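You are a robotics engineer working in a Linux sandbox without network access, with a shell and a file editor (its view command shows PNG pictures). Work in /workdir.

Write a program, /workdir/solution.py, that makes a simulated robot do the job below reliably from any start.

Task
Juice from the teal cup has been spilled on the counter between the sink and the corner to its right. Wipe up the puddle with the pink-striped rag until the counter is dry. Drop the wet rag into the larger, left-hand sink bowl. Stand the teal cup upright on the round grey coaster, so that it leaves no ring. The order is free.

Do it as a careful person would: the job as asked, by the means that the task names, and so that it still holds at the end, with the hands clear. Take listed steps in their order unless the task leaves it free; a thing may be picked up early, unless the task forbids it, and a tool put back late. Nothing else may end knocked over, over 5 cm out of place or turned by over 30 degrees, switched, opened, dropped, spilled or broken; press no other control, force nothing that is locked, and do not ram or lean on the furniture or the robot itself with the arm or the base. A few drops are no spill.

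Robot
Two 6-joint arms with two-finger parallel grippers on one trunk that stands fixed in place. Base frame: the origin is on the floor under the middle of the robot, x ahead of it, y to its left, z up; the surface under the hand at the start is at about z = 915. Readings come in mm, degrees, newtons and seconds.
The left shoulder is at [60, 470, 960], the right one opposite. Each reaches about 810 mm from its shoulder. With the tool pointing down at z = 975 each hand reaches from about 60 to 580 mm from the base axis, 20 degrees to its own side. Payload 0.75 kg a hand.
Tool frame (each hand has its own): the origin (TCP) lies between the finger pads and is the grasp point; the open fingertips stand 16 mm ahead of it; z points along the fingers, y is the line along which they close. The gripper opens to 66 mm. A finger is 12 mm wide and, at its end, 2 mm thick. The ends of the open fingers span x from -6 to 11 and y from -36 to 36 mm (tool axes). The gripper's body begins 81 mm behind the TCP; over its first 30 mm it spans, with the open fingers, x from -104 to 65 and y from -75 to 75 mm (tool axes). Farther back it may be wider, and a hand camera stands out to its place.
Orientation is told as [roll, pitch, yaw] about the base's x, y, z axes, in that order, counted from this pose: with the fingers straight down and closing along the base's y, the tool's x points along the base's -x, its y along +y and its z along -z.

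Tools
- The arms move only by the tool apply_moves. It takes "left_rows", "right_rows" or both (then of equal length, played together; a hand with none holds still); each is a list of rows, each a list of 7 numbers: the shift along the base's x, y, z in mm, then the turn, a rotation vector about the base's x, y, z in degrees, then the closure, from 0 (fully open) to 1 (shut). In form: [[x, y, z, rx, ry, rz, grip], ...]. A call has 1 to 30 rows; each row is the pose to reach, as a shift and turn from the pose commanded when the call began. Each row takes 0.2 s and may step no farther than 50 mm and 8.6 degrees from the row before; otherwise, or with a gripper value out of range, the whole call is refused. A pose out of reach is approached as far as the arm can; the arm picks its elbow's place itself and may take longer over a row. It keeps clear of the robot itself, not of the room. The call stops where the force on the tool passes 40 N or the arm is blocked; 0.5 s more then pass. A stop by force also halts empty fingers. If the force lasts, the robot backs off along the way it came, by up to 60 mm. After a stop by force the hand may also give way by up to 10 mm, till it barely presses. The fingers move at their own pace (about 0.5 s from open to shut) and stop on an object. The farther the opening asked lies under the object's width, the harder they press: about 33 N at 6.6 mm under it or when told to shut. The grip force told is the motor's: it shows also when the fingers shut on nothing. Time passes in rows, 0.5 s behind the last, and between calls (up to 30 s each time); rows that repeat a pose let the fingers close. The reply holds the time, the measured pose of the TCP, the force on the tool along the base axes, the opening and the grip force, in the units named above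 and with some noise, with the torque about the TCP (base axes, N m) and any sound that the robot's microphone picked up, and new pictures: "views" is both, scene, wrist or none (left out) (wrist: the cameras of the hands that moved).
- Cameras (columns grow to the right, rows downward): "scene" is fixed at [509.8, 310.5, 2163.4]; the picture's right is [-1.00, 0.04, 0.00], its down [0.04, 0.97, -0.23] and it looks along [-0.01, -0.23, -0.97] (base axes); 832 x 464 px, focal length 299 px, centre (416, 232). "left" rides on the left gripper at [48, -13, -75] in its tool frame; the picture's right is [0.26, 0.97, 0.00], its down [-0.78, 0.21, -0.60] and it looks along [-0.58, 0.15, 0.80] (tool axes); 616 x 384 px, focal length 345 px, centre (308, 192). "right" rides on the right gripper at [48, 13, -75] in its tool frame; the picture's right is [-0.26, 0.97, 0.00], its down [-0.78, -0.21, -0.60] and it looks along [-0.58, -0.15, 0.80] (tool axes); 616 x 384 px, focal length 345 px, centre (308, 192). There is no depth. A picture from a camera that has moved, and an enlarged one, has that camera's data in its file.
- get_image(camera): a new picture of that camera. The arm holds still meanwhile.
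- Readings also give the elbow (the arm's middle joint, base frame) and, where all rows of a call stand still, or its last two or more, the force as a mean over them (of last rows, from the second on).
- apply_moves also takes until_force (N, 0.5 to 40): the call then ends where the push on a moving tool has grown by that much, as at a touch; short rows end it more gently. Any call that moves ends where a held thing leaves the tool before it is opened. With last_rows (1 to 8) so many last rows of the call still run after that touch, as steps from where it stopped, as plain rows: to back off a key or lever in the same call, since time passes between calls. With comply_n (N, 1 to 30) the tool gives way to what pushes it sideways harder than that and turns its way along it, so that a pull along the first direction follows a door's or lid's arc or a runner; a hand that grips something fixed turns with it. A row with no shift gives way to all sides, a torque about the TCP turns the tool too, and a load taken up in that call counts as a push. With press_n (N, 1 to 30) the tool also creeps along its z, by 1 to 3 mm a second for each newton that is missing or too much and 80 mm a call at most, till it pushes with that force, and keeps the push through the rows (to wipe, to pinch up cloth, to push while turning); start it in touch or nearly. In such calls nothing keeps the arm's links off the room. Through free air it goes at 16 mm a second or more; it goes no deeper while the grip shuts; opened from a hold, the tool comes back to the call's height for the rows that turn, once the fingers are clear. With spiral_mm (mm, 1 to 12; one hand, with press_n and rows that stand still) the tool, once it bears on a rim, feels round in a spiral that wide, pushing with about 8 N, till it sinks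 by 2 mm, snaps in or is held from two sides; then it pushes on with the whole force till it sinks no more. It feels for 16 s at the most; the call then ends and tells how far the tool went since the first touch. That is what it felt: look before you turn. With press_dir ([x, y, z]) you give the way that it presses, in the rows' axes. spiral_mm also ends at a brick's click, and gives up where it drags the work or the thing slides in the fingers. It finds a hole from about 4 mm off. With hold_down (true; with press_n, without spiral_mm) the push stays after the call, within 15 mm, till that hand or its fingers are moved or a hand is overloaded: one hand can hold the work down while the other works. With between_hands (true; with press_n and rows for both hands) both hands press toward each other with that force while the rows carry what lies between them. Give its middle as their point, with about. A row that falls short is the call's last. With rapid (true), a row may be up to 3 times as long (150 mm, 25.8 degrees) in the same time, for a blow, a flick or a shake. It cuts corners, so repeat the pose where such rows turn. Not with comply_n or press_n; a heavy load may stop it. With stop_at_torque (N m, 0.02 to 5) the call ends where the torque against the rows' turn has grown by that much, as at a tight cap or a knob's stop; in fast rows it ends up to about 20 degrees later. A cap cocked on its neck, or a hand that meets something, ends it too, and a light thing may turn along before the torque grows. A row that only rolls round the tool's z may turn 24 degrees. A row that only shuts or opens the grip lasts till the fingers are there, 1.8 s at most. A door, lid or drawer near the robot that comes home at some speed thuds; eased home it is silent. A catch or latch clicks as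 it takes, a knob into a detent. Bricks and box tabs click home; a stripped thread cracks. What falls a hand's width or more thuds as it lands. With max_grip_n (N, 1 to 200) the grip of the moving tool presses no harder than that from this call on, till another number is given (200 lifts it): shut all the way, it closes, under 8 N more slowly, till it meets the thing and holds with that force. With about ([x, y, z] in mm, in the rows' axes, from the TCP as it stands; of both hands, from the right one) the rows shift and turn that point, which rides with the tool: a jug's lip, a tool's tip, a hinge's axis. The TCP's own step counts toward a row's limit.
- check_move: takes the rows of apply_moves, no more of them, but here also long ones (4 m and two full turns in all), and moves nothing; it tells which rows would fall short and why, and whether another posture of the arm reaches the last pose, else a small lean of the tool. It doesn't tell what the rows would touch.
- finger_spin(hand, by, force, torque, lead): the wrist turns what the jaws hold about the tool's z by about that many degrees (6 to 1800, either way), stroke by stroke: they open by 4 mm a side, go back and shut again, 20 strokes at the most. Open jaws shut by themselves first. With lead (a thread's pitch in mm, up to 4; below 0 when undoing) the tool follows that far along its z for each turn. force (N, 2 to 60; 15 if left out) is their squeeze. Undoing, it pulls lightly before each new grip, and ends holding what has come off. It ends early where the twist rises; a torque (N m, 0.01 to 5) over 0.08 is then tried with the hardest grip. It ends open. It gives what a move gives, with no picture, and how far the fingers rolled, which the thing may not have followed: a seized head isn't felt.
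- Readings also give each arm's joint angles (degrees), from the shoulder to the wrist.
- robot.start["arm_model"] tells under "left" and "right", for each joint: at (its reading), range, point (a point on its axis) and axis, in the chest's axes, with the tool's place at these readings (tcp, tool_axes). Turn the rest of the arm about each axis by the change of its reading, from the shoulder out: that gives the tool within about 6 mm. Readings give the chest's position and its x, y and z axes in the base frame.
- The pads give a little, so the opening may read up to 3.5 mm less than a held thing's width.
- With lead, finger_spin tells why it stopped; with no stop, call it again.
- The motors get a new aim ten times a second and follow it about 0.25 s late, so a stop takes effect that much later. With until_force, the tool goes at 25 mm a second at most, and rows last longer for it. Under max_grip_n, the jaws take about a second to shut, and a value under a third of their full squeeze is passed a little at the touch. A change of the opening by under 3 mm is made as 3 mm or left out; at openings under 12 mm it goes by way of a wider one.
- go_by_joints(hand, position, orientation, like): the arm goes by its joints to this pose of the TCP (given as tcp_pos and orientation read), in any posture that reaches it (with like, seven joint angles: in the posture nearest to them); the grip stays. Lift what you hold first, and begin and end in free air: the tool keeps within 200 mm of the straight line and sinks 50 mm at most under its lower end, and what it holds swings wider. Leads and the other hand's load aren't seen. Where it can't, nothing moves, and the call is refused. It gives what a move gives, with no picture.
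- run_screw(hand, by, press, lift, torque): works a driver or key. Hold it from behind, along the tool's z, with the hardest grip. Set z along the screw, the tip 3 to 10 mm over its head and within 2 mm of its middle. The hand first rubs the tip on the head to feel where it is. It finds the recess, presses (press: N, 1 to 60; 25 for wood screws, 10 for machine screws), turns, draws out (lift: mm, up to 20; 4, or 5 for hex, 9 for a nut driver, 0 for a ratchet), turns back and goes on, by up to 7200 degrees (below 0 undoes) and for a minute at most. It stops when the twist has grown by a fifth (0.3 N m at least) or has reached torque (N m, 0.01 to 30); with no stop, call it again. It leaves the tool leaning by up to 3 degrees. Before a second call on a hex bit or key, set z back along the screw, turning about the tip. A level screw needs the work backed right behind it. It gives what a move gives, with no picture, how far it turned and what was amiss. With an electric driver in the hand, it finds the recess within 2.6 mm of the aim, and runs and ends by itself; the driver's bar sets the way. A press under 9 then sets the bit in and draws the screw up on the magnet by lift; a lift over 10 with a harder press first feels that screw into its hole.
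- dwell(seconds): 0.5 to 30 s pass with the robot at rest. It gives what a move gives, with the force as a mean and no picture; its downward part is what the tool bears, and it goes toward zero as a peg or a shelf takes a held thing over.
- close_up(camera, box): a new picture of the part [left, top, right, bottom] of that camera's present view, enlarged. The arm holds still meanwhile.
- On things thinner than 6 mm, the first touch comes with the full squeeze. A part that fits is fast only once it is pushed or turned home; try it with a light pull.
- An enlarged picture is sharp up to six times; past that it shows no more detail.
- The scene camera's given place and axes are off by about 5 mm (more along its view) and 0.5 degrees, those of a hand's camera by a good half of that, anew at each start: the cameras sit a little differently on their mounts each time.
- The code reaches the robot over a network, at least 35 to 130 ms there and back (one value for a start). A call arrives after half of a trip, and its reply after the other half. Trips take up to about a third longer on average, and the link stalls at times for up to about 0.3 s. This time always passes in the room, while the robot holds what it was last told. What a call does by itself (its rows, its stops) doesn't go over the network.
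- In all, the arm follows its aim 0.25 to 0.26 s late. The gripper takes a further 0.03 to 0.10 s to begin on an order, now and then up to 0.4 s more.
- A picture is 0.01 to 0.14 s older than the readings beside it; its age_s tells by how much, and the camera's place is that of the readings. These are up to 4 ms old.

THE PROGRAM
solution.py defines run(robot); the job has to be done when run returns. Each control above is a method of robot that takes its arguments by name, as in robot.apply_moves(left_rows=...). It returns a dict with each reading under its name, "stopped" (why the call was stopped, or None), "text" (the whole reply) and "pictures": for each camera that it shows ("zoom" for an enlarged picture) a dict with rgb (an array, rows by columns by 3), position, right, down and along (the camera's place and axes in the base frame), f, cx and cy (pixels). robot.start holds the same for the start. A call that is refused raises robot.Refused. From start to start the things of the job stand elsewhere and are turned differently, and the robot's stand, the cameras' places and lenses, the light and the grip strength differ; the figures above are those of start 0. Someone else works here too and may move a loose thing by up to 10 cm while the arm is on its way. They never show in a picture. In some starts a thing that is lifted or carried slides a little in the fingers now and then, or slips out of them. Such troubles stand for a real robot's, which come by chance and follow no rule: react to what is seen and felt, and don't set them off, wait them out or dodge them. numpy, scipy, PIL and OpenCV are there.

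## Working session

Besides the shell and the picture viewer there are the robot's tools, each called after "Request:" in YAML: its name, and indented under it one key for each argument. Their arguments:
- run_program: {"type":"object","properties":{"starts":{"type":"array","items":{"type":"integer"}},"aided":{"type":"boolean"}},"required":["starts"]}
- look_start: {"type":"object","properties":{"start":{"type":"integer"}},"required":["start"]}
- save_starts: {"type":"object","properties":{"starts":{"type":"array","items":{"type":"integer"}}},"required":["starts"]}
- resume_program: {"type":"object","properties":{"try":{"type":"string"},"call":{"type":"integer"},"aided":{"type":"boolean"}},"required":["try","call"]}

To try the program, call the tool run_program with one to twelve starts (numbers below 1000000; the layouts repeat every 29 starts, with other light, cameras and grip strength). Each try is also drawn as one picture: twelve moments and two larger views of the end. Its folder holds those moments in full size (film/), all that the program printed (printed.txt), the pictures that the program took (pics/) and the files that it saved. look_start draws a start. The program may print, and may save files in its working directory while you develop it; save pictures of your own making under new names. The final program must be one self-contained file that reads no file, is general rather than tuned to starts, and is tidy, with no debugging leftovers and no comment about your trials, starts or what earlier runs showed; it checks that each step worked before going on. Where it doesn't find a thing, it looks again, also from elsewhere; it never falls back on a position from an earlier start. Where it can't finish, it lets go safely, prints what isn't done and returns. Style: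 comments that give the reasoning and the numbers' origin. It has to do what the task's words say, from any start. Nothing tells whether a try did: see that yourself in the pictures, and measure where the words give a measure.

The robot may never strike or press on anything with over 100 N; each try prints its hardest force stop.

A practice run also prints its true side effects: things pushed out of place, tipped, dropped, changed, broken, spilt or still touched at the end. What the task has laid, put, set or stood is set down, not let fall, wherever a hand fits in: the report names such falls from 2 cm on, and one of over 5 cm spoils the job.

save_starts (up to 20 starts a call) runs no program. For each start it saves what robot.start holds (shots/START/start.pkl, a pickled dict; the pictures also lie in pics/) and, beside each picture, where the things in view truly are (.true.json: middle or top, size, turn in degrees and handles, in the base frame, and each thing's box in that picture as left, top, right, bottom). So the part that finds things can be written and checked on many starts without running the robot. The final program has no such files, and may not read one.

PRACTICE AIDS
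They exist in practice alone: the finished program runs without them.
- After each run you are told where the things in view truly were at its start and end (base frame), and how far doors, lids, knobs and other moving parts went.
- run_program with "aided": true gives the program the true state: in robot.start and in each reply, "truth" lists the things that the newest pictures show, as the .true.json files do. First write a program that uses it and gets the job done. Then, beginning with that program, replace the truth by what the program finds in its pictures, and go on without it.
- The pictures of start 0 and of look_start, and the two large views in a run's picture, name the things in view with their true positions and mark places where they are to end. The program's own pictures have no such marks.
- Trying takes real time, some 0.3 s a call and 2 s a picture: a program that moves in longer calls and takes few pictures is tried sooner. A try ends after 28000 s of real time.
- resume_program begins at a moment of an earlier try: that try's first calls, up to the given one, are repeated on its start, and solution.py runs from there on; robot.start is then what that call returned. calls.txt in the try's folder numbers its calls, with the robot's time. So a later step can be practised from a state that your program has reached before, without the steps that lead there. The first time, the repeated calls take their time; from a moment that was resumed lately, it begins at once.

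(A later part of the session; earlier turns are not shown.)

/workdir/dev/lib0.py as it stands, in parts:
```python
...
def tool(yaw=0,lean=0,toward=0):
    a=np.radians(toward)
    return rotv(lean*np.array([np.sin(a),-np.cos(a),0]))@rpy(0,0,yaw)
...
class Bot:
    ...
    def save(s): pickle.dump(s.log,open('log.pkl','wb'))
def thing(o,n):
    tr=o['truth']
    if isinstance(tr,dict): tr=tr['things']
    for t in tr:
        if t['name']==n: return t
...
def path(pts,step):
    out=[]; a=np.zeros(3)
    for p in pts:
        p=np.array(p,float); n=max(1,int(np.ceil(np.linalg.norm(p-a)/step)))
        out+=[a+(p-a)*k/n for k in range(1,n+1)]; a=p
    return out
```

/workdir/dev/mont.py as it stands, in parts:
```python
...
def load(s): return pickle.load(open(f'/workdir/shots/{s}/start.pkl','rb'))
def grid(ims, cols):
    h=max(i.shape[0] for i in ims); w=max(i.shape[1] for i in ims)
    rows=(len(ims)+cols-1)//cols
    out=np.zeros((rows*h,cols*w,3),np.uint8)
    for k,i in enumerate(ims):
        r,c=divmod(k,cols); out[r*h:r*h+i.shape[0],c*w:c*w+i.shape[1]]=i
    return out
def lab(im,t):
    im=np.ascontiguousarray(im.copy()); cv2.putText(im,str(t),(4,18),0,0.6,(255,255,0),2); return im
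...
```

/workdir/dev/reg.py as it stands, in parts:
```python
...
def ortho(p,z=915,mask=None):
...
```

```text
13 t 14.7 real 3.8 right tgt [ 363. -403. 1060.] at [367.5, -402.2, 1053.3] [-0.4, 1.0, -0.3] F [14.0, 2.9, 3.7] open 66.1 0.0 stop None
14 t 17.5 real 6.3 right tgt [ 369.  -51. 1050.] at [365.7, -53.9, 1048.2] [0.1, -10.1, 44.7] F [-13.7, -19.2, -10.0] open 66.1 0.0 stop None

start 10: the program ran to its end; ended at 16 s after 14 calls; force stops 0; side effects: none; picture: runs/008_start10/film.png
truly, at the start (base frame, mm): pink rag middle [389.0, -141.0, 922.0], its own corners [[426.0, -26.0, 920.0], [513.0, -119.0, 918.0], [392.0, -276.0, 919.0], [257.0, -130.0, 919.0]], 86% lying open; sink middle [543.0, 534.0, 775.0], turned -90.0 degrees; teal coffee cup middle [480.0, -531.0, 958.0], turned 56.0 degrees; slate coaster middle [317.0, -616.0, 918.0], turned -123.0 degrees; blue sponge middle [500.0, 313.0, 889.0]; frosted food box middle [660.0, -328.0, 1005.0], turned -90.0 degrees; long red box lid middle [660.0, -284.0, 1005.0], turned -90.0 degrees; red box lid middle [655.0, -260.0, 991.0], turned -90.0 degrees; blender lid middle [710.0, -505.0, 1159.0], turned -98.0 degrees; red beaker middle [636.0, -151.0, 968.0], turned -92.0 degrees; small steel bowl middle [672.0, -158.0, 1039.0], turned -67.0 degrees; swivel spout middle [746.0, 412.0, 1137.0], turned to 0.0 degrees (shut -49.0, open 21.0)
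truly, at the end (base frame, mm): pink rag middle [389.0, -141.0, 922.0], its own corners [[426.0, -26.0, 920.0], [513.0, -119.0, 918.0], [392.0, -276.0, 919.0], [257.0, -130.0, 919.0]], 86% lying open; sink middle [543.0, 534.0, 775.0], turned -90.0 degrees; teal coffee cup middle [480.0, -531.0, 958.0], turned 56.0 degrees; slate coaster middle [317.0, -616.0, 918.0], turned -123.0 degrees; dessert spoon middle [598.0, -34.0, 1008.0], turned 92.0 degrees; red beaker middle [636.0, -151.0, 968.0], turned -92.0 degrees; dessert spoon middle [612.0, -34.0, 1008.0], turned 93.0 degrees; dessert spoon middle [627.0, -34.0, 1008.0], turned 93.0 degrees; small steel bowl middle [672.0, -158.0, 1039.0], turned -67.0 degrees; dessert spoon middle [641.0, -34.0, 1008.0], turned 94.0 degrees; red box lid middle [655.0, -260.0, 991.0], turned -90.0 degrees; long red box lid middle [660.0, -284.0, 1005.0], turned -90.0 degrees; white dish rack middle [700.0, -200.0, 978.0], turned -90.0 degrees; frosted food box middle [660.0, -328.0, 1005.0], turned -90.0 degrees; cream plate middle [739.0, -148.0, 1036.0], turned -90.0 degrees
truly, parts that move: swivel spout turns from -49 (shut) to 21 (open) degrees: 0 at the start, 0 to 0 on the way, 0 at the end; blender beater turns from 0 (shut) to 360 (open) degrees: 0 at the start, 0 to 0 on the way, 0 at the end
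1 t 0.8 real 1.4 left tgt [ 300  470 1150] at [301.0, 469.8, 1150.8] [0.1, 0.9, 0.1] F [6.7, 1.1, 8.7] open 66.0 0.0 stop None
2 t 3.4 real 4.3 left tgt [  60  230 1150] at [61.8, 236.0, 1148.6] [0.4, -0.2, -59.6] F [1.8, 8.7, -8.8] open 66.0 0.0 stop None
3 t 5.8 real 4.2 right tgt [  60 -230 1150] at [62.2, -233.4, 1151.4] [0.0, -0.1, 59.7] F [0.8, -9.6, -10.5] open 66.0 0.2 stop None
zoom [363, 296, 524, 459] (464, 832, 3) 920.9 337.7 -182.2 real 0.7
zoom [381, 190, 524, 324] (464, 832, 3) 1120.3 289.6 145.4 real 0.7
zoom [404, 52, 583, 254] (464, 832, 3) 743.1 238.0 413.5 real 0.9
zoom [422, 346, 481, 412] (464, 832, 3) 2274.5 166.4 -801.5 real 0.9
zoom [373, 362, 433, 428] (464, 832, 3) 2274.5 507.4 -913.9 real 0.8
zoom [432, 297, 476, 345] (464, 832, 3) 3127.4 48.7 -628.3 real 0.7
11 t 9.7 real 7.1 right tgt [ 419.9 -545.9 1090. ] at [412.4, -541.8, 1083.4] [0.5, 0.3, 0.9] F [-13.0, 3.0, -6.8] open 66.0 0.0 stop None
12 t 10.7 real 2.1 right tgt [ 454.9 -510.9 1045. ] at [454.3, -514.4, 1047.0] [0.2, 0.4, -0.5] F [-15.7, 1.6, -7.4] open 46.0 0.0 stop None
13 t 12.5 real 3.4 right tgt [ 297. -616. 1060.] at [305.5, -612.3, 1060.3] [0.1, -0.3, 0.0] F [12.0, -5.9, 3.8] open 66.0 0.1 stop None
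14 t 15.9 real 6.3 right tgt [ 369. -151. 1050.] at [365.2, -156.1, 1049.4] [-0.3, -10.0, 44.6] F [-11.1, -11.9, -8.5] open 66.0 0.1 stop None

start 13: the program ran to its end; ended at 16 s after 14 calls; force stops 0; side effects: none; picture: runs/008_start13/film.png
truly, at the start (base frame, mm): pink rag middle [389.0, -41.0, 922.0], its own corners [[426.0, 74.0, 920.0], [513.0, -19.0, 918.0], [392.0, -176.0, 919.0], [257.0, -30.0, 919.0]], 86% lying open; sink middle [543.0, 634.0, 775.0], turned -90.0 degrees; teal coffee cup middle [503.0, -601.0, 958.0], turned -103.0 degrees; slate coaster middle [357.0, -396.0, 918.0], turned -123.0 degrees; blue sponge middle [500.0, 413.0, 889.0]; long red box lid middle [660.0, -184.0, 1005.0], turned -90.0 degrees; red box lid middle [655.0, -160.0, 991.0], turned -90.0 degrees; frosted food box middle [660.0, -228.0, 1005.0], turned -90.0 degrees; red beaker middle [636.0, -51.0, 968.0], turned -92.0 degrees; small steel bowl middle [672.0, -58.0, 1039.0], turned -67.0 degrees; dessert spoon middle [598.0, 66.0, 1008.0], turned 92.0 degrees; dessert spoon middle [612.0, 66.0, 1008.0], turned 93.0 degrees; swivel spout middle [746.0, 512.0, 1137.0], turned to 0.0 degrees (shut -49.0, open 21.0)
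truly, at the end (base frame, mm): pink rag middle [389.0, -41.0, 922.0], its own corners [[426.0, 74.0, 920.0], [513.0, -19.0, 918.0], [392.0, -176.0, 919.0], [257.0, -30.0, 919.0]], 86% lying open; sink middle [543.0, 634.0, 775.0], turned -90.0 degrees; teal coffee cup middle [503.0, -601.0, 958.0], turned -103.0 degrees; slate coaster middle [357.0, -396.0, 918.0], turned -123.0 degrees; dessert spoon middle [598.0, 66.0, 1008.0], turned 92.0 degrees; dessert spoon middle [612.0, 66.0, 1008.0], turned 93.0 degrees; red beaker middle [636.0, -51.0, 968.0], turned -92.0 degrees; dessert spoon middle [627.0, 66.0, 1008.0], turned 93.0 degrees; dessert spoon middle [641.0, 66.0, 1008.0], turned 94.0 degrees; small steel bowl middle [672.0, -58.0, 1039.0], turned -67.0 degrees; red box lid middle [655.0, -160.0, 991.0], turned -90.0 degrees; long red box lid middle [660.0, -184.0, 1005.0], turned -90.0 degrees; white dish rack middle [700.0, -100.0, 978.0], turned -90.0 degrees; frosted food box middle [660.0, -228.0, 1005.0], turned -90.0 degrees; cream plate middle [739.0, -48.0, 1036.0], turned -90.0 degrees
truly, parts that move: swivel spout turns from -49 (shut) to 21 (open) degrees: 0 at the start, 0 to 0 on the way, 0 at the end; blender beater turns from 0 (shut) to 360 (open) degrees: 0 at the start, 0 to 0 on the way, 0 at the end
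1 t 0.8 real 1.4 left tgt [ 300  470 1150] at [299.5, 469.5, 1148.5] [0.1, 0.6, 0.0] F [-7.4, 0.4, -11.1] open 65.9 0.0 stop None
2 t 3.4 real 4.8 left tgt [  60  230 1150] at [61.4, 234.6, 1151.0] [0.3, 0.0, -59.7] F [0.8, 9.4, -9.4] open 65.9 0.0 stop None
3 t 5.7 real 4.3 right tgt [  60 -230 1150] at [60.5, -225.7, 1151.8] [0.4, 0.2, 59.4] F [0.5, 12.1, 8.0] open 65.9 0.0 stop None
zoom [82, 151, 287, 373] (464, 832, 3) 1109.6 869.5 169.3 real 0.8
zoom [249, 165, 458, 388] (464, 832, 3) 1104.6 546.0 139.4 real 0.8
zoom [356, 194, 754, 464] (464, 832, 3) 912.3 177.1 65.3 real 0.8
zoom [112, 237, 195, 318] (464, 832, 3) 3041.1 1919.7 -28.6 real 0.8
zoom [203, 186, 282, 264] (464, 832, 3) 3158.1 1448.1 273.6 real 0.6
zoom [260, 242, 326, 307] (464, 832, 3) 3789.7 1294.0 -71.4 real 0.7
11 t 10.0 real 7.5 right tgt [ 457.  -583.5 1090. ] at [453.2, -586.0, 1089.9] [0.6, -0.3, 1.2] F [-15.9, 5.9, -10.3] open 65.9 0.1 stop None
12 t 11.2 real 3.2 right tgt [ 492.  -548.5 1045. ] at [494.1, -552.9, 1048.6] [0.0, -0.2, -0.5] F [1.7, -1.3, 6.4] open 46.1 0.0 stop None
13 t 13.4 real 5.9 right tgt [ 337. -396. 1060.] at [341.6, -393.5, 1051.4] [-0.3, 0.7, -0.2] F [13.2, 3.3, 3.6] open 65.9 0.2 stop None
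14 t 16.0 real 5.6 right tgt [ 369.  -51. 1050.] at [363.2, -55.4, 1054.1] [0.2, -10.3, 44.9] F [-12.8, -17.3, -9.5] open 65.9 0.1 stop None

start 21: the program ran to its end; ended at 19 s after 14 calls; force stops 0; side effects: none; picture: runs/008_start21/film.png
truly, at the start (base frame, mm): pink rag middle [389.0, -41.0, 922.0], its own corners [[426.0, 74.0, 920.0], [513.0, -20.0, 918.0], [391.0, -176.0, 919.0], [257.0, -31.0, 919.0]], 86% lying open; sink middle [543.0, 634.0, 775.0], turned -90.0 degrees; teal coffee cup middle [460.0, -439.0, 958.0], turned -51.0 degrees; slate coaster middle [288.0, -560.0, 918.0], turned -158.0 degrees; dessert spoon middle [598.0, 66.0, 1008.0], turned 92.0 degrees; dessert spoon middle [613.0, 66.0, 1008.0], turned 93.0 degrees; dessert spoon middle [627.0, 66.0, 1008.0], turned 93.0 degrees; dessert spoon middle [641.0, 66.0, 1008.0], turned 94.0 degrees; red beaker middle [636.0, -51.0, 968.0], turned -92.0 degrees; small steel bowl middle [672.0, -58.0, 1039.0], turned -67.0 degrees; frosted food box middle [660.0, -228.0, 1005.0], turned -90.0 degrees; long red box lid middle [660.0, -184.0, 1005.0], turned -90.0 degrees; red box lid middle [655.0, -160.0, 991.0], turned -90.0 degrees; blender lid middle [710.0, -405.0, 1159.0], turned -98.0 degrees; white dish rack middle [700.0, -100.0, 978.0], turned -90.0 degrees
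truly, at the end (base frame, mm): pink rag middle [389.0, -41.0, 922.0], its own corners [[426.0, 74.0, 920.0], [513.0, -20.0, 918.0], [391.0, -176.0, 919.0], [257.0, -31.0, 919.0]], 86% lying open; sink middle [543.0, 634.0, 775.0], turned -90.0 degrees; teal coffee cup middle [420.0, -507.0, 958.0], turned -50.0 degrees; slate coaster middle [288.0, -560.0, 918.0], turned -158.0 degrees; dessert spoon middle [598.0, 66.0, 1008.0], turned 92.0 degrees; red beaker middle [636.0, -51.0, 968.0], turned -92.0 degrees; dessert spoon middle [613.0, 66.0, 1008.0], turned 93.0 degrees; dessert spoon middle [627.0, 66.0, 1008.0], turned 93.0 degrees; dessert spoon middle [641.0, 66.0, 1008.0], turned 94.0 degrees; small steel bowl middle [672.0, -58.0, 1039.0], turned -67.0 degrees; red box lid middle [655.0, -160.0, 991.0], turned -90.0 degrees; long red box lid middle [660.0, -184.0, 1005.0], turned -90.0 degrees; white dish rack middle [700.0, -100.0, 978.0], turned -90.0 degrees; frosted food box middle [660.0, -228.0, 1005.0], turned -90.0 degrees; cream plate middle [739.0, -48.0, 1036.0], turned -90.0 degrees; white plastic bowl middle [784.0, -41.0, 1050.0], turned -89.0 degrees
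truly, parts that move: swivel spout turns from -49 (shut) to 21 (open) degrees: 0 at the start, 0 to 0 on the way, 0 at the end; blender beater turns from 0 (shut) to 360 (open) degrees: 0 at the start, 0 to 0 on the way, 0 at the end
1 t 3.3 real 5.1 left tgt [ 300  470 1150] at [302.5, 470.5, 1153.9] [-0.6, 1.4, -0.1] F [2.1, -0.3, -7.8] open 65.9 0.1 stop None
2 t 6.0 real 4.2 left tgt [  60  230 1150] at [56.7, 236.1, 1154.7] [0.6, -0.7, -59.9] F [2.6, 8.8, -10.2] open 65.9 0.2 stop None
3 t 8.4 real 4.6 right tgt [  60 -230 1150] at [59.2, -231.2, 1151.0] [0.1, -0.2, 59.5] F [-0.4, -0.3, 4.1] open 65.9 0.0 stop None
zoom [394, 37, 554, 166] (464, 832, 3) 1272.2 207.4 701.4 real 1.1
zoom [333, 102, 512, 259] (464, 832, 3) 1045.3 396.8 384.2 real 0.8
zoom [144, 129, 466, 464] (464, 832, 3) 489.9 569.7 142.7 real 1.0
zoom [436, 83, 498, 135] (464, 832, 3) 3156.1 -39.1 1329.5 real 1.1
zoom [485, 85, 544, 134] (464, 832, 3) 3349.3 -516.7 1392.0 real 1.1
zoom [415, 122, 467, 167] (464, 832, 3) 3647.0 158.2 1134.2 real 0.9
11 t 12.2 real 5.3 right tgt [ 398.7 -425.  1090. ] at [393.4, -424.2, 1088.2] [0.3, 0.6, 0.9] F [-13.4, -1.4, -7.6] open 65.9 0.1 stop None
12 t 13.2 real 2.5 right tgt [ 433.7 -390.  1045. ] at [434.5, -393.3, 1045.8] [0.0, 0.1, -0.3] F [-15.2, -3.0, -7.0] open 46.0 0.0 stop None
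13 t 15.2 real 5.8 right tgt [ 268. -560. 1060.] at [275.1, -557.7, 1061.5] [0.3, -0.3, -0.2] F [10.6, -3.3, 4.8] open 65.9 0.1 stop None
14 t 18.8 real 10.0 right tgt [ 369.  -51. 1050.] at [364.8, -53.1, 1046.1] [-0.2, -9.9, 44.5] F [-13.1, -19.3, -11.1] open 65.9 0.1 stop None

start 23: the program ran to its end; ended at 17 s after 14 calls; force stops 0; side effects: none; picture: runs/008_start23/film.png
truly, at the start (base frame, mm): pink rag middle [389.0, -41.0, 922.0], its own corners [[426.0, 74.0, 920.0], [513.0, -20.0, 918.0], [391.0, -176.0, 919.0], [257.0, -31.0, 919.0]], 86% lying open; sink middle [543.0, 634.0, 775.0], turned -90.0 degrees; teal coffee cup middle [473.0, -373.0, 958.0], turned 173.0 degrees; slate coaster middle [345.0, -570.0, 918.0], turned -36.0 degrees; blue sponge middle [500.0, 413.0, 889.0]; swivel spout middle [746.0, 512.0, 1137.0], turned to 0.0 degrees (shut -49.0, open 21.0); frosted food box middle [660.0, -228.0, 1005.0], turned -90.0 degrees; long red box lid middle [660.0, -184.0, 1005.0], turned -90.0 degrees; red box lid middle [655.0, -160.0, 991.0], turned -90.0 degrees; note card middle [796.0, 436.0, 1066.0], turned -82.0 degrees; fork middle [588.0, 848.0, 1026.0], turned -90.0 degrees; red beaker middle [636.0, -51.0, 968.0], turned -92.0 degrees; small steel bowl middle [672.0, -58.0, 1039.0], turned -67.0 degrees; fork middle [603.0, 848.0, 1025.0], turned -90.0 degrees; tap lever middle [815.0, 429.0, 1005.0], turned to 0.0 degrees (shut 0.0, open 48.0); blender jug middle [706.0, -432.0, 1030.0], turned -98.0 degrees
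truly, at the end (base frame, mm): pink rag middle [389.0, -41.0, 922.0], its own corners [[426.0, 74.0, 920.0], [513.0, -20.0, 918.0], [391.0, -176.0, 919.0], [257.0, -31.0, 919.0]], 86% lying open; sink middle [543.0, 634.0, 775.0], turned -90.0 degrees; teal coffee cup middle [473.0, -373.0, 958.0], turned 173.0 degrees; slate coaster middle [345.0, -570.0, 918.0], turned -36.0 degrees; dessert spoon middle [598.0, 66.0, 1008.0], turned 92.0 degrees; red beaker middle [636.0, -51.0, 968.0], turned -92.0 degrees; dessert spoon middle [613.0, 66.0, 1008.0], turned 93.0 degrees; dessert spoon middle [627.0, 66.0, 1008.0], turned 93.0 degrees; small steel bowl middle [672.0, -58.0, 1039.0], turned -67.0 degrees; dessert spoon middle [641.0, 66.0, 1008.0], turned 94.0 degrees; red box lid middle [655.0, -160.0, 991.0], turned -90.0 degrees; long red box lid middle [660.0, -184.0, 1005.0], turned -90.0 degrees; white dish rack middle [700.0, -100.0, 978.0], turned -90.0 degrees; frosted food box middle [660.0, -228.0, 1005.0], turned -90.0 degrees; cream plate middle [739.0, -48.0, 1036.0], turned -90.0 degrees; white plastic bowl middle [784.0, -41.0, 1050.0], turned -89.0 degrees
truly, parts that move: swivel spout turns from -49 (shut) to 21 (open) degrees: 0 at the start, 0 to 0 on the way, 0 at the end; tap lever turns from 0 (shut) to 48 (open) degrees: 0 at the start, 0 to 0 on the way, 0 at the end; blender beater turns from 0 (shut) to 360 (open) degrees: 0 at the start, 0 to 0 on the way, 0 at the end
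1 t 1.2 real 2.3 left tgt [ 300  470 1150] at [305.2, 471.3, 1149.9] [0.0, 0.5, 0.2] F [11.9, -2.0, 6.7] open 66.0 0.0 stop None
2 t 3.8 real 4.8 left tgt [  60  230 1150] at [53.0, 230.8, 1152.5] [0.4, -0.4, -59.9] F [0.7, 7.9, -8.0] open 66.0 0.1 stop None
3 t 6.4 real 4.2 right tgt [  60 -230 1150] at [58.5, -231.2, 1150.2] [0.1, 0.2, 59.8] F [1.1, -3.6, -9.1] open 66.0 0.1 stop None
zoom [377, 31, 522, 162] (464, 832, 3) 1079.6 297.3 711.9 real 0.9
zoom [339, 111, 491, 255] (464, 832, 3) 982.1 419.2 389.9 real 0.8
zoom [216, 151, 457, 425] (464, 832, 3) 516.2 550.6 137.2 real 0.9
zoom [405, 92, 460, 145] (464, 832, 3) 2668.5 271.5 1225.7 real 0.8
zoom [451, 71, 503, 121] (464, 832, 3) 2828.6 -150.1 1494.1 real 0.7
zoom [404, 127, 448, 170] (464, 832, 3) 3289.0 308.1 1133.0 real 0.8
11 t 10.4 real 5.3 right tgt [ 440.9 -375.2 1090. ] at [439.7, -374.0, 1091.4] [0.3, -0.4, 0.8] F [-14.0, -2.5, -9.6] open 66.0 0.0 stop None
12 t 11.4 real 2.3 right tgt [ 475.9 -340.2 1045. ] at [473.3, -342.6, 1044.8] [-0.3, 0.7, -0.5] F [-14.1, -5.2, -5.6] open 45.9 0.1 stop None
13 t 13.7 real 5.6 right tgt [ 325. -570. 1060.] at [333.4, -568.3, 1054.7] [0.6, 0.0, 0.0] F [13.0, -4.5, 2.9] open 66.0 0.2 stop None
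14 t 17.3 real 8.6 right tgt [ 369.  -51. 1050.] at [364.9, -54.6, 1051.3] [-0.3, -10.4, 44.4] F [-11.5, -16.9, -9.4] open 66.0 0.0 stop None

start 24: the program ran to its end; ended at 17 s after 14 calls; force stops 0; side effects: none; picture: runs/008_start24/film.png
truly, at the start (base frame, mm): pink rag middle [389.0, -41.0, 922.0], its own corners [[426.0, 74.0, 920.0], [513.0, -20.0, 918.0], [391.0, -176.0, 919.0], [257.0, -31.0, 919.0]], 86% lying open; sink middle [543.0, 634.0, 775.0], turned -90.0 degrees; teal coffee cup middle [519.0, -385.0, 958.0], turned -82.0 degrees; slate coaster middle [394.0, -383.0, 918.0], turned -18.0 degrees; dessert spoon middle [598.0, 66.0, 1008.0], turned 92.0 degrees; dessert spoon middle [613.0, 66.0, 1008.0], turned 93.0 degrees; dessert spoon middle [627.0, 66.0, 1008.0], turned 93.0 degrees; dessert spoon middle [641.0, 66.0, 1008.0], turned 94.0 degrees; red beaker middle [636.0, -51.0, 968.0], turned -92.0 degrees; small steel bowl middle [672.0, -58.0, 1039.0], turned -67.0 degrees; long red box lid middle [660.0, -184.0, 1005.0], turned -90.0 degrees; frosted food box middle [660.0, -228.0, 1005.0], turned -90.0 degrees; red box lid middle [655.0, -160.0, 991.0], turned -90.0 degrees
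truly, at the end (base frame, mm): pink rag middle [389.0, -41.0, 922.0], its own corners [[426.0, 74.0, 920.0], [513.0, -20.0, 918.0], [391.0, -176.0, 919.0], [257.0, -31.0, 919.0]], 86% lying open; sink middle [543.0, 634.0, 775.0], turned -90.0 degrees; teal coffee cup middle [519.0, -385.0, 958.0], turned -82.0 degrees; slate coaster middle [394.0, -383.0, 918.0], turned -18.0 degrees; dessert spoon middle [598.0, 66.0, 1008.0], turned 92.0 degrees; dessert spoon middle [613.0, 66.0, 1008.0], turned 93.0 degrees; red beaker middle [636.0, -51.0, 968.0], turned -92.0 degrees; dessert spoon middle [627.0, 66.0, 1008.0], turned 93.0 degrees; dessert spoon middle [641.0, 66.0, 1008.0], turned 94.0 degrees; small steel bowl middle [672.0, -58.0, 1039.0], turned -67.0 degrees; red box lid middle [655.0, -160.0, 991.0], turned -90.0 degrees; long red box lid middle [660.0, -184.0, 1005.0], turned -90.0 degrees; white dish rack middle [700.0, -100.0, 978.0], turned -90.0 degrees; frosted food box middle [660.0, -228.0, 1005.0], turned -90.0 degrees; cream plate middle [739.0, -48.0, 1036.0], turned -90.0 degrees
truly, parts that move: swivel spout turns from -49 (shut) to 21 (open) degrees: 0 at the start, 0 to 0 on the way, 0 at the end; blender beater turns from 0 (shut) to 360 (open) degrees: 0 at the start, 0 to 0 on the way, 0 at the end
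1 t 3.2 real 5.8 left tgt [ 300  470 1150] at [303.3, 470.2, 1149.7] [-0.4, 1.4, -0.1] F [-0.5, -0.9, -10.0] open 66.0 0.1 stop None
2 t 5.8 real 4.4 left tgt [  60  230 1150] at [58.1, 235.4, 1158.3] [0.2, -0.9, -59.6] F [0.7, 9.2, -9.9] open 66.0 0.0 stop None
3 t 8.2 real 4.2 right tgt [  60 -230 1150] at [61.9, -225.6, 1150.1] [0.3, 0.3, 59.3] F [0.1, 10.8, 6.6] open 66.0 0.0 stop None
zoom [530, 197, 776, 464] (464, 832, 3) 821.2 109.1 60.8 real 0.8
zoom [371, 128, 623, 389] (464, 832, 3) 840.1 272.0 184.9 real 0.9
zoom [129, 0, 556, 317] (464, 832, 3) 691.7 523.6 339.6 real 0.9
zoom [563, 227, 658, 326] (464, 832, 3) 2214.9 -495.6 23.4 real 0.9
zoom [544, 275, 638, 374] (464, 832, 3) 2214.9 -404.2 -201.5 real 0.7
zoom [518, 235, 595, 314] (464, 832, 3) 2775.6 -409.2 -17.6 real 0.8
11 t 12.2 real 6.6 right tgt [ 466.5 -367.2 1090. ] at [460.5, -372.2, 1090.8] [0.1, -0.2, 1.1] F [-18.8, -3.6, -13.1] open 66.0 0.1 stop None
12 t 13.4 real 3.2 right tgt [ 501.5 -332.2 1045. ] at [501.0, -335.8, 1043.1] [-0.2, 0.8, -0.3] F [-20.4, -7.1, -8.4] open 46.0 0.1 stop None
13 t 14.8 real 4.3 right tgt [ 374. -383. 1060.] at [381.1, -378.2, 1059.0] [0.0, 0.2, -0.4] F [14.2, 4.5, 7.9] open 66.0 0.0 stop None
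14 t 17.4 real 6.1 right tgt [ 369.  -51. 1050.] at [366.6, -56.7, 1047.5] [0.4, -10.4, 44.7] F [-15.3, -19.9, -10.8] open 66.0 0.1 stop None

start 26: the program ran to its end; ended at 16 s after 14 calls; force stops 0; side effects: none; picture: runs/008_start26/film.png
truly, at the start (base frame, mm): pink rag middle [389.0, -41.0, 922.0], its own corners [[426.0, 74.0, 920.0], [513.0, -19.0, 918.0], [392.0, -176.0, 919.0], [257.0, -30.0, 919.0]], 86% lying open; sink middle [543.0, 634.0, 775.0], turned -90.0 degrees; teal coffee cup middle [446.0, -513.0, 958.0], turned 165.0 degrees; slate coaster middle [285.0, -324.0, 918.0], turned 151.0 degrees; blue sponge middle [500.0, 413.0, 889.0]; frosted food box middle [660.0, -228.0, 1005.0], turned -90.0 degrees; long red box lid middle [660.0, -184.0, 1005.0], turned -90.0 degrees; swivel spout middle [746.0, 512.0, 1137.0], turned to 0.0 degrees (shut -49.0, open 21.0); red box lid middle [655.0, -160.0, 991.0], turned -90.0 degrees; red beaker middle [636.0, -51.0, 968.0], turned -92.0 degrees; note card middle [796.0, 436.0, 1066.0], turned -82.0 degrees; small steel bowl middle [672.0, -58.0, 1039.0], turned -67.0 degrees; blender lid middle [710.0, -405.0, 1159.0], turned -98.0 degrees; blender jug middle [706.0, -432.0, 1030.0], turned -98.0 degrees; fork middle [588.0, 848.0, 1026.0], turned -90.0 degrees; tap lever middle [815.0, 429.0, 1005.0], turned to 0.0 degrees (shut 0.0, open 48.0)
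truly, at the end (base frame, mm): pink rag middle [389.0, -41.0, 922.0], its own corners [[426.0, 74.0, 920.0], [513.0, -19.0, 918.0], [392.0, -176.0, 919.0], [257.0, -30.0, 919.0]], 86% lying open; sink middle [543.0, 634.0, 775.0], turned -90.0 degrees; teal coffee cup middle [446.0, -513.0, 958.0], turned 165.0 degrees; slate coaster middle [285.0, -324.0, 918.0], turned 151.0 degrees; dessert spoon middle [598.0, 66.0, 1008.0], turned 92.0 degrees; red beaker middle [636.0, -51.0, 968.0], turned -92.0 degrees; dessert spoon middle [612.0, 66.0, 1008.0], turned 93.0 degrees; dessert spoon middle [627.0, 66.0, 1008.0], turned 93.0 degrees; small steel bowl middle [672.0, -58.0, 1039.0], turned -67.0 degrees; dessert spoon middle [641.0, 66.0, 1008.0], turned 94.0 degrees; red box lid middle [655.0, -160.0, 991.0], turned -90.0 degrees; long red box lid middle [660.0, -184.0, 1005.0], turned -90.0 degrees; white dish rack middle [700.0, -100.0, 978.0], turned -90.0 degrees; frosted food box middle [660.0, -228.0, 1005.0], turned -90.0 degrees; cream plate middle [739.0, -48.0, 1036.0], turned -90.0 degrees; white plastic bowl middle [784.0, -41.0, 1050.0], turned -89.0 degrees
truly, parts that move: swivel spout turns from -49 (shut) to 21 (open) degrees: 0 at the start, 0 to 0 on the way, 0 at the end; tap lever turns from 0 (shut) to 48 (open) degrees: 0 at the start, 0 to 0 on the way, 0 at the end; blender beater turns from 0 (shut) to 360 (open) degrees: 0 at the start, 0 to 0 on the way, 0 at the end
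1 t 1.4 real 2.0 left tgt [ 300  470 1150] at [305.4, 469.2, 1150.7] [-0.1, 0.7, -0.1] F [12.1, -0.6, 9.3] open 66.0 0.0 stop None
2 t 4.0 real 4.0 left tgt [  60  230 1150] at [54.6, 233.1, 1150.1] [0.4, -0.4, -59.9] F [0.3, 9.4, -11.1] open 66.0 0.1 stop None
3 t 6.5 real 3.8 right tgt [  60 -230 1150] at [59.5, -228.0, 1149.1] [-0.1, 0.4, 59.8] F [1.1, -1.4, -9.5] open 66.0 0.0 stop None
zoom [440, 20, 637, 196] (464, 832, 3) 1052.2 93.0 558.9 real 0.7
zoom [348, 89, 559, 288] (464, 832, 3) 930.5 328.6 333.4 real 0.7
zoom [121, 98, 489, 461] (464, 832, 3) 510.1 531.7 171.3 real 0.9
zoom [502, 65, 577, 132] (464, 832, 3) 2763.9 -439.3 1156.5 real 0.7
zoom [498, 139, 575, 211] (464, 832, 3) 2571.9 -360.6 599.3 real 0.7
zoom [451, 122, 514, 180] (464, 832, 3) 3192.7 -116.0 880.0 real 0.7
11 t 10.2 real 6.9 right tgt [ 413.4 -517.7 1090. ] at [408.8, -519.2, 1092.0] [0.8, -0.4, 0.8] F [-12.4, 2.0, -6.8] open 66.0 0.1 stop None
12 t 11.4 real 2.5 right tgt [ 448.4 -482.7 1045. ] at [450.0, -485.3, 1047.1] [0.3, -0.2, -0.3] F [-5.5, 0.0, 0.6] open 46.0 0.1 stop None
13 t 13.6 real 4.0 right tgt [ 265. -324. 1060.] at [271.3, -321.2, 1057.0] [-0.9, 0.2, -0.2] F [10.4, 6.9, 3.7] open 66.0 0.1 stop None
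14 t 15.9 real 4.4 right tgt [ 369.  -51. 1050.] at [365.5, -55.8, 1048.1] [0.3, -10.1, 44.3] F [-12.8, -16.7, -8.9] open 66.0 0.1 stop None
```

```bash
cd /workdir
cat > dev/when.py <<'E'
import pickle,glob,sys
sys.path.insert(0,'/workdir/dev')
from lib0 import *
from mont import grid,lab,ortho
from PIL import Image
ims=[]
for s in [0,2,3,5,7,9,10,13,21,23,24,26]:
    L=pickle.load(open(f'/workdir/runs/008_start{s}/log.pkl','rb'))
    if s in(0,3,7,21): print(s,[(k+1,thing(o,'teal coffee cup')['centre'][:2]) for k,(n,a,o) in enumerate(L) if 'truth' in o and thing(o,'teal coffee cup') and k in (3,9,10,11,12)])
    ims.append(lab(ortho(L[6][2]['pictures']['zoom'],230,950,-150,950,2.3),s))
Image.fromarray(grid(ims,3)).save('/workdir/dev/a.png')
E
python3 dev/when.py
```

```text
0 [(4, [592.0, -565.0]), (10, [592.0, -565.0]), (11, [592.0, -565.0]), (12, [561.0, -621.0]), (13, [561.0, -621.0])]
3 [(4, [453.0, -466.0]), (10, [453.0, -466.0]), (11, [453.0, -466.0]), (12, [444.0, -484.0]), (13, [422.0, -531.0])]
7 [(4, [490.0, -511.0]), (10, [490.0, -511.0]), (11, [490.0, -511.0]), (12, [529.0, -539.0]), (13, [532.0, -541.0])]
21 [(4, [460.0, -439.0]), (10, [460.0, -439.0]), (11, [460.0, -439.0]), (12, [436.0, -480.0]), (13, [420.0, -507.0])]
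```

View /workdir/dev/a.png

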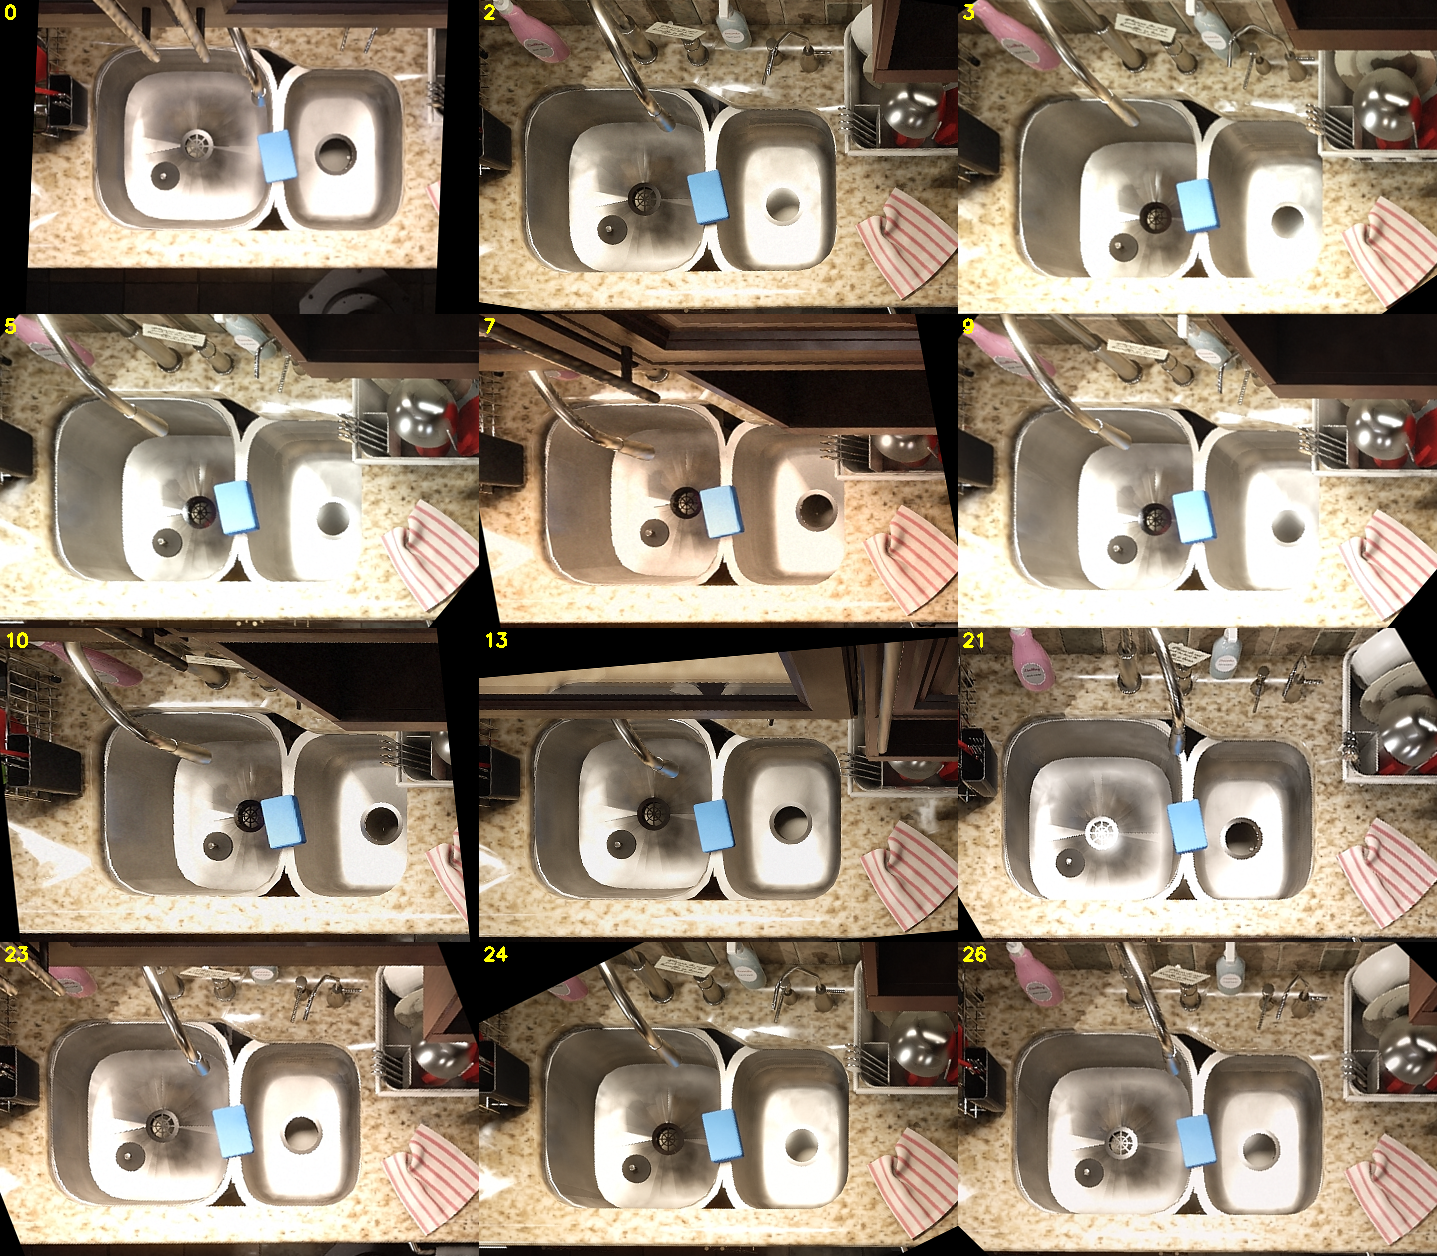

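```bash
cd /workdir; cat > dev/feat.py <<'E'
import pickle,glob,sys
sys.path.insert(0,'/workdir/dev')
from lib0 import *
from mont import grid,lab,ortho
from PIL import Image
ims=[]
for s in [0,2,3,5,7,9,10,13,21,23,24,26]:
    L=pickle.load(open(f'/workdir/runs/008_start{s}/log.pkl','rb'))
    o=L[3][2]; rag=np.array(thing(o,'pink rag')['centre']); co=np.array(thing(o,'slate coaster')['centre'])
    a=ortho(L[4][2]['pictures']['zoom'],200,720,-760,-320,2.0); b=ortho(L[5][2]['pictures']['zoom'],200,720,-320,140,2.0)
    im=np.hstack([b,a]); f=np.log(cv2.GaussianBlur(im.astype(np.float32),(0,0),1)+6)
    rg=f[...,0]-f[...,1]; gb=f[...,1]-f[...,2]
    def st(c,r):
        i=int((720-c[0])/2); j=int((140-c[1])/2); r//=2
        return ' '.join('%.2f'%np.median(q[i-r:i+r,j-r:j+r]) for q in (rg,gb))+' L%d'%np.median(im[i-r:i+r,j-r:j+r])
    i=int((720-rag[0])/2); j=int((140-rag[1])/2); w=(slice(i-25,i+25),slice(j-25,j+25)); pk=(rg-gb)[w]; m=pk>np.percentile(pk,90); m2=pk<np.percentile(pk,50)
    print(s,'gran',st(rag+[60,-300,0],100),'| gran2',st(rag+[120,-100,0],30),'| pud',st(rag+[82,-215,0],14),'| coas',st(co,20),'| pink %.2f %.2f white %.2f %.2f'%(rg[w][m].mean(),gb[w][m].mean(),rg[w][m2].mean(),gb[w][m2].mean()))
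    if s in(0,3,7,21):
        g=lambda q,lo,hi: np.repeat(np.clip((q-lo)/(hi-lo)*255,0,255).astype(np.uint8)[...,None],3,2)
        ims+=[lab(im,s),g(rg-np.median(rg)+gb-np.median(gb),-.6,.6),g(rg-gb-np.median(rg-gb),-.1,.4)]
Image.fromarray(grid(ims,3)).save('/workdir/dev/a.png')
E
python3 dev/feat.py
```

```text
0 gran 0.18 0.21 L117 | gran2 0.20 0.26 L113 | pud 0.40 0.51 L88 | coas 0.02 0.10 L70 | pink 0.44 0.03 white 0.12 0.07
2 gran 0.16 0.29 L82 | gran2 0.22 0.38 L63 | pud 0.40 0.62 L59 | coas -0.00 0.17 L60 | pink 0.48 0.11 white 0.13 0.13
3 gran 0.16 0.30 L114 | gran2 0.18 0.35 L76 | pud 0.33 0.50 L81 | coas -0.01 0.16 L79 | pink 0.41 0.10 white 0.09 0.12
5 gran 0.11 0.24 L129 | gran2 0.16 0.33 L105 | pud 0.33 0.54 L90 | coas -0.05 0.12 L69 | pink 0.35 0.06 white 0.06 0.07
7 gran 0.24 0.31 L110 | gran2 0.30 0.42 L79 | pud 0.46 0.61 L66 | coas 0.09 0.20 L66 | pink 0.49 0.13 white 0.16 0.14
9 gran 0.13 0.24 L122 | gran2 0.21 0.34 L74 | pud 0.32 0.47 L94 | coas -0.02 0.11 L88 | pink 0.39 0.05 white 0.07 0.07
10 gran 0.15 0.26 L116 | gran2 0.17 0.29 L117 | pud 0.36 0.52 L104 | coas 0.01 0.15 L61 | pink 0.43 0.07 white 0.11 0.09
13 gran 0.16 0.27 L94 | gran2 0.22 0.37 L61 | pud 0.38 0.57 L68 | coas 0.00 0.16 L56 | pink 0.45 0.08 white 0.12 0.11
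21 gran 0.14 0.23 L106 | gran2 0.18 0.27 L81 | pud 0.30 0.36 L94 | coas -0.03 0.11 L57 | pink 0.42 0.03 white 0.09 0.06
23 gran 0.16 0.24 L114 | gran2 0.21 0.31 L115 | pud 0.38 0.52 L86 | coas 0.03 0.16 L62 | pink 0.40 0.06 white 0.08 0.07
24 gran 0.17 0.31 L72 | gran2 0.22 0.39 L84 | pud 0.38 0.59 L72 | coas 0.01 0.17 L62 | pink 0.46 0.12 white 0.13 0.13
26 gran 0.17 0.26 L113 | gran2 0.21 0.32 L79 | pud 0.39 0.56 L74 | coas 0.02 0.14 L77 | pink 0.42 0.06 white 0.11 0.08
```

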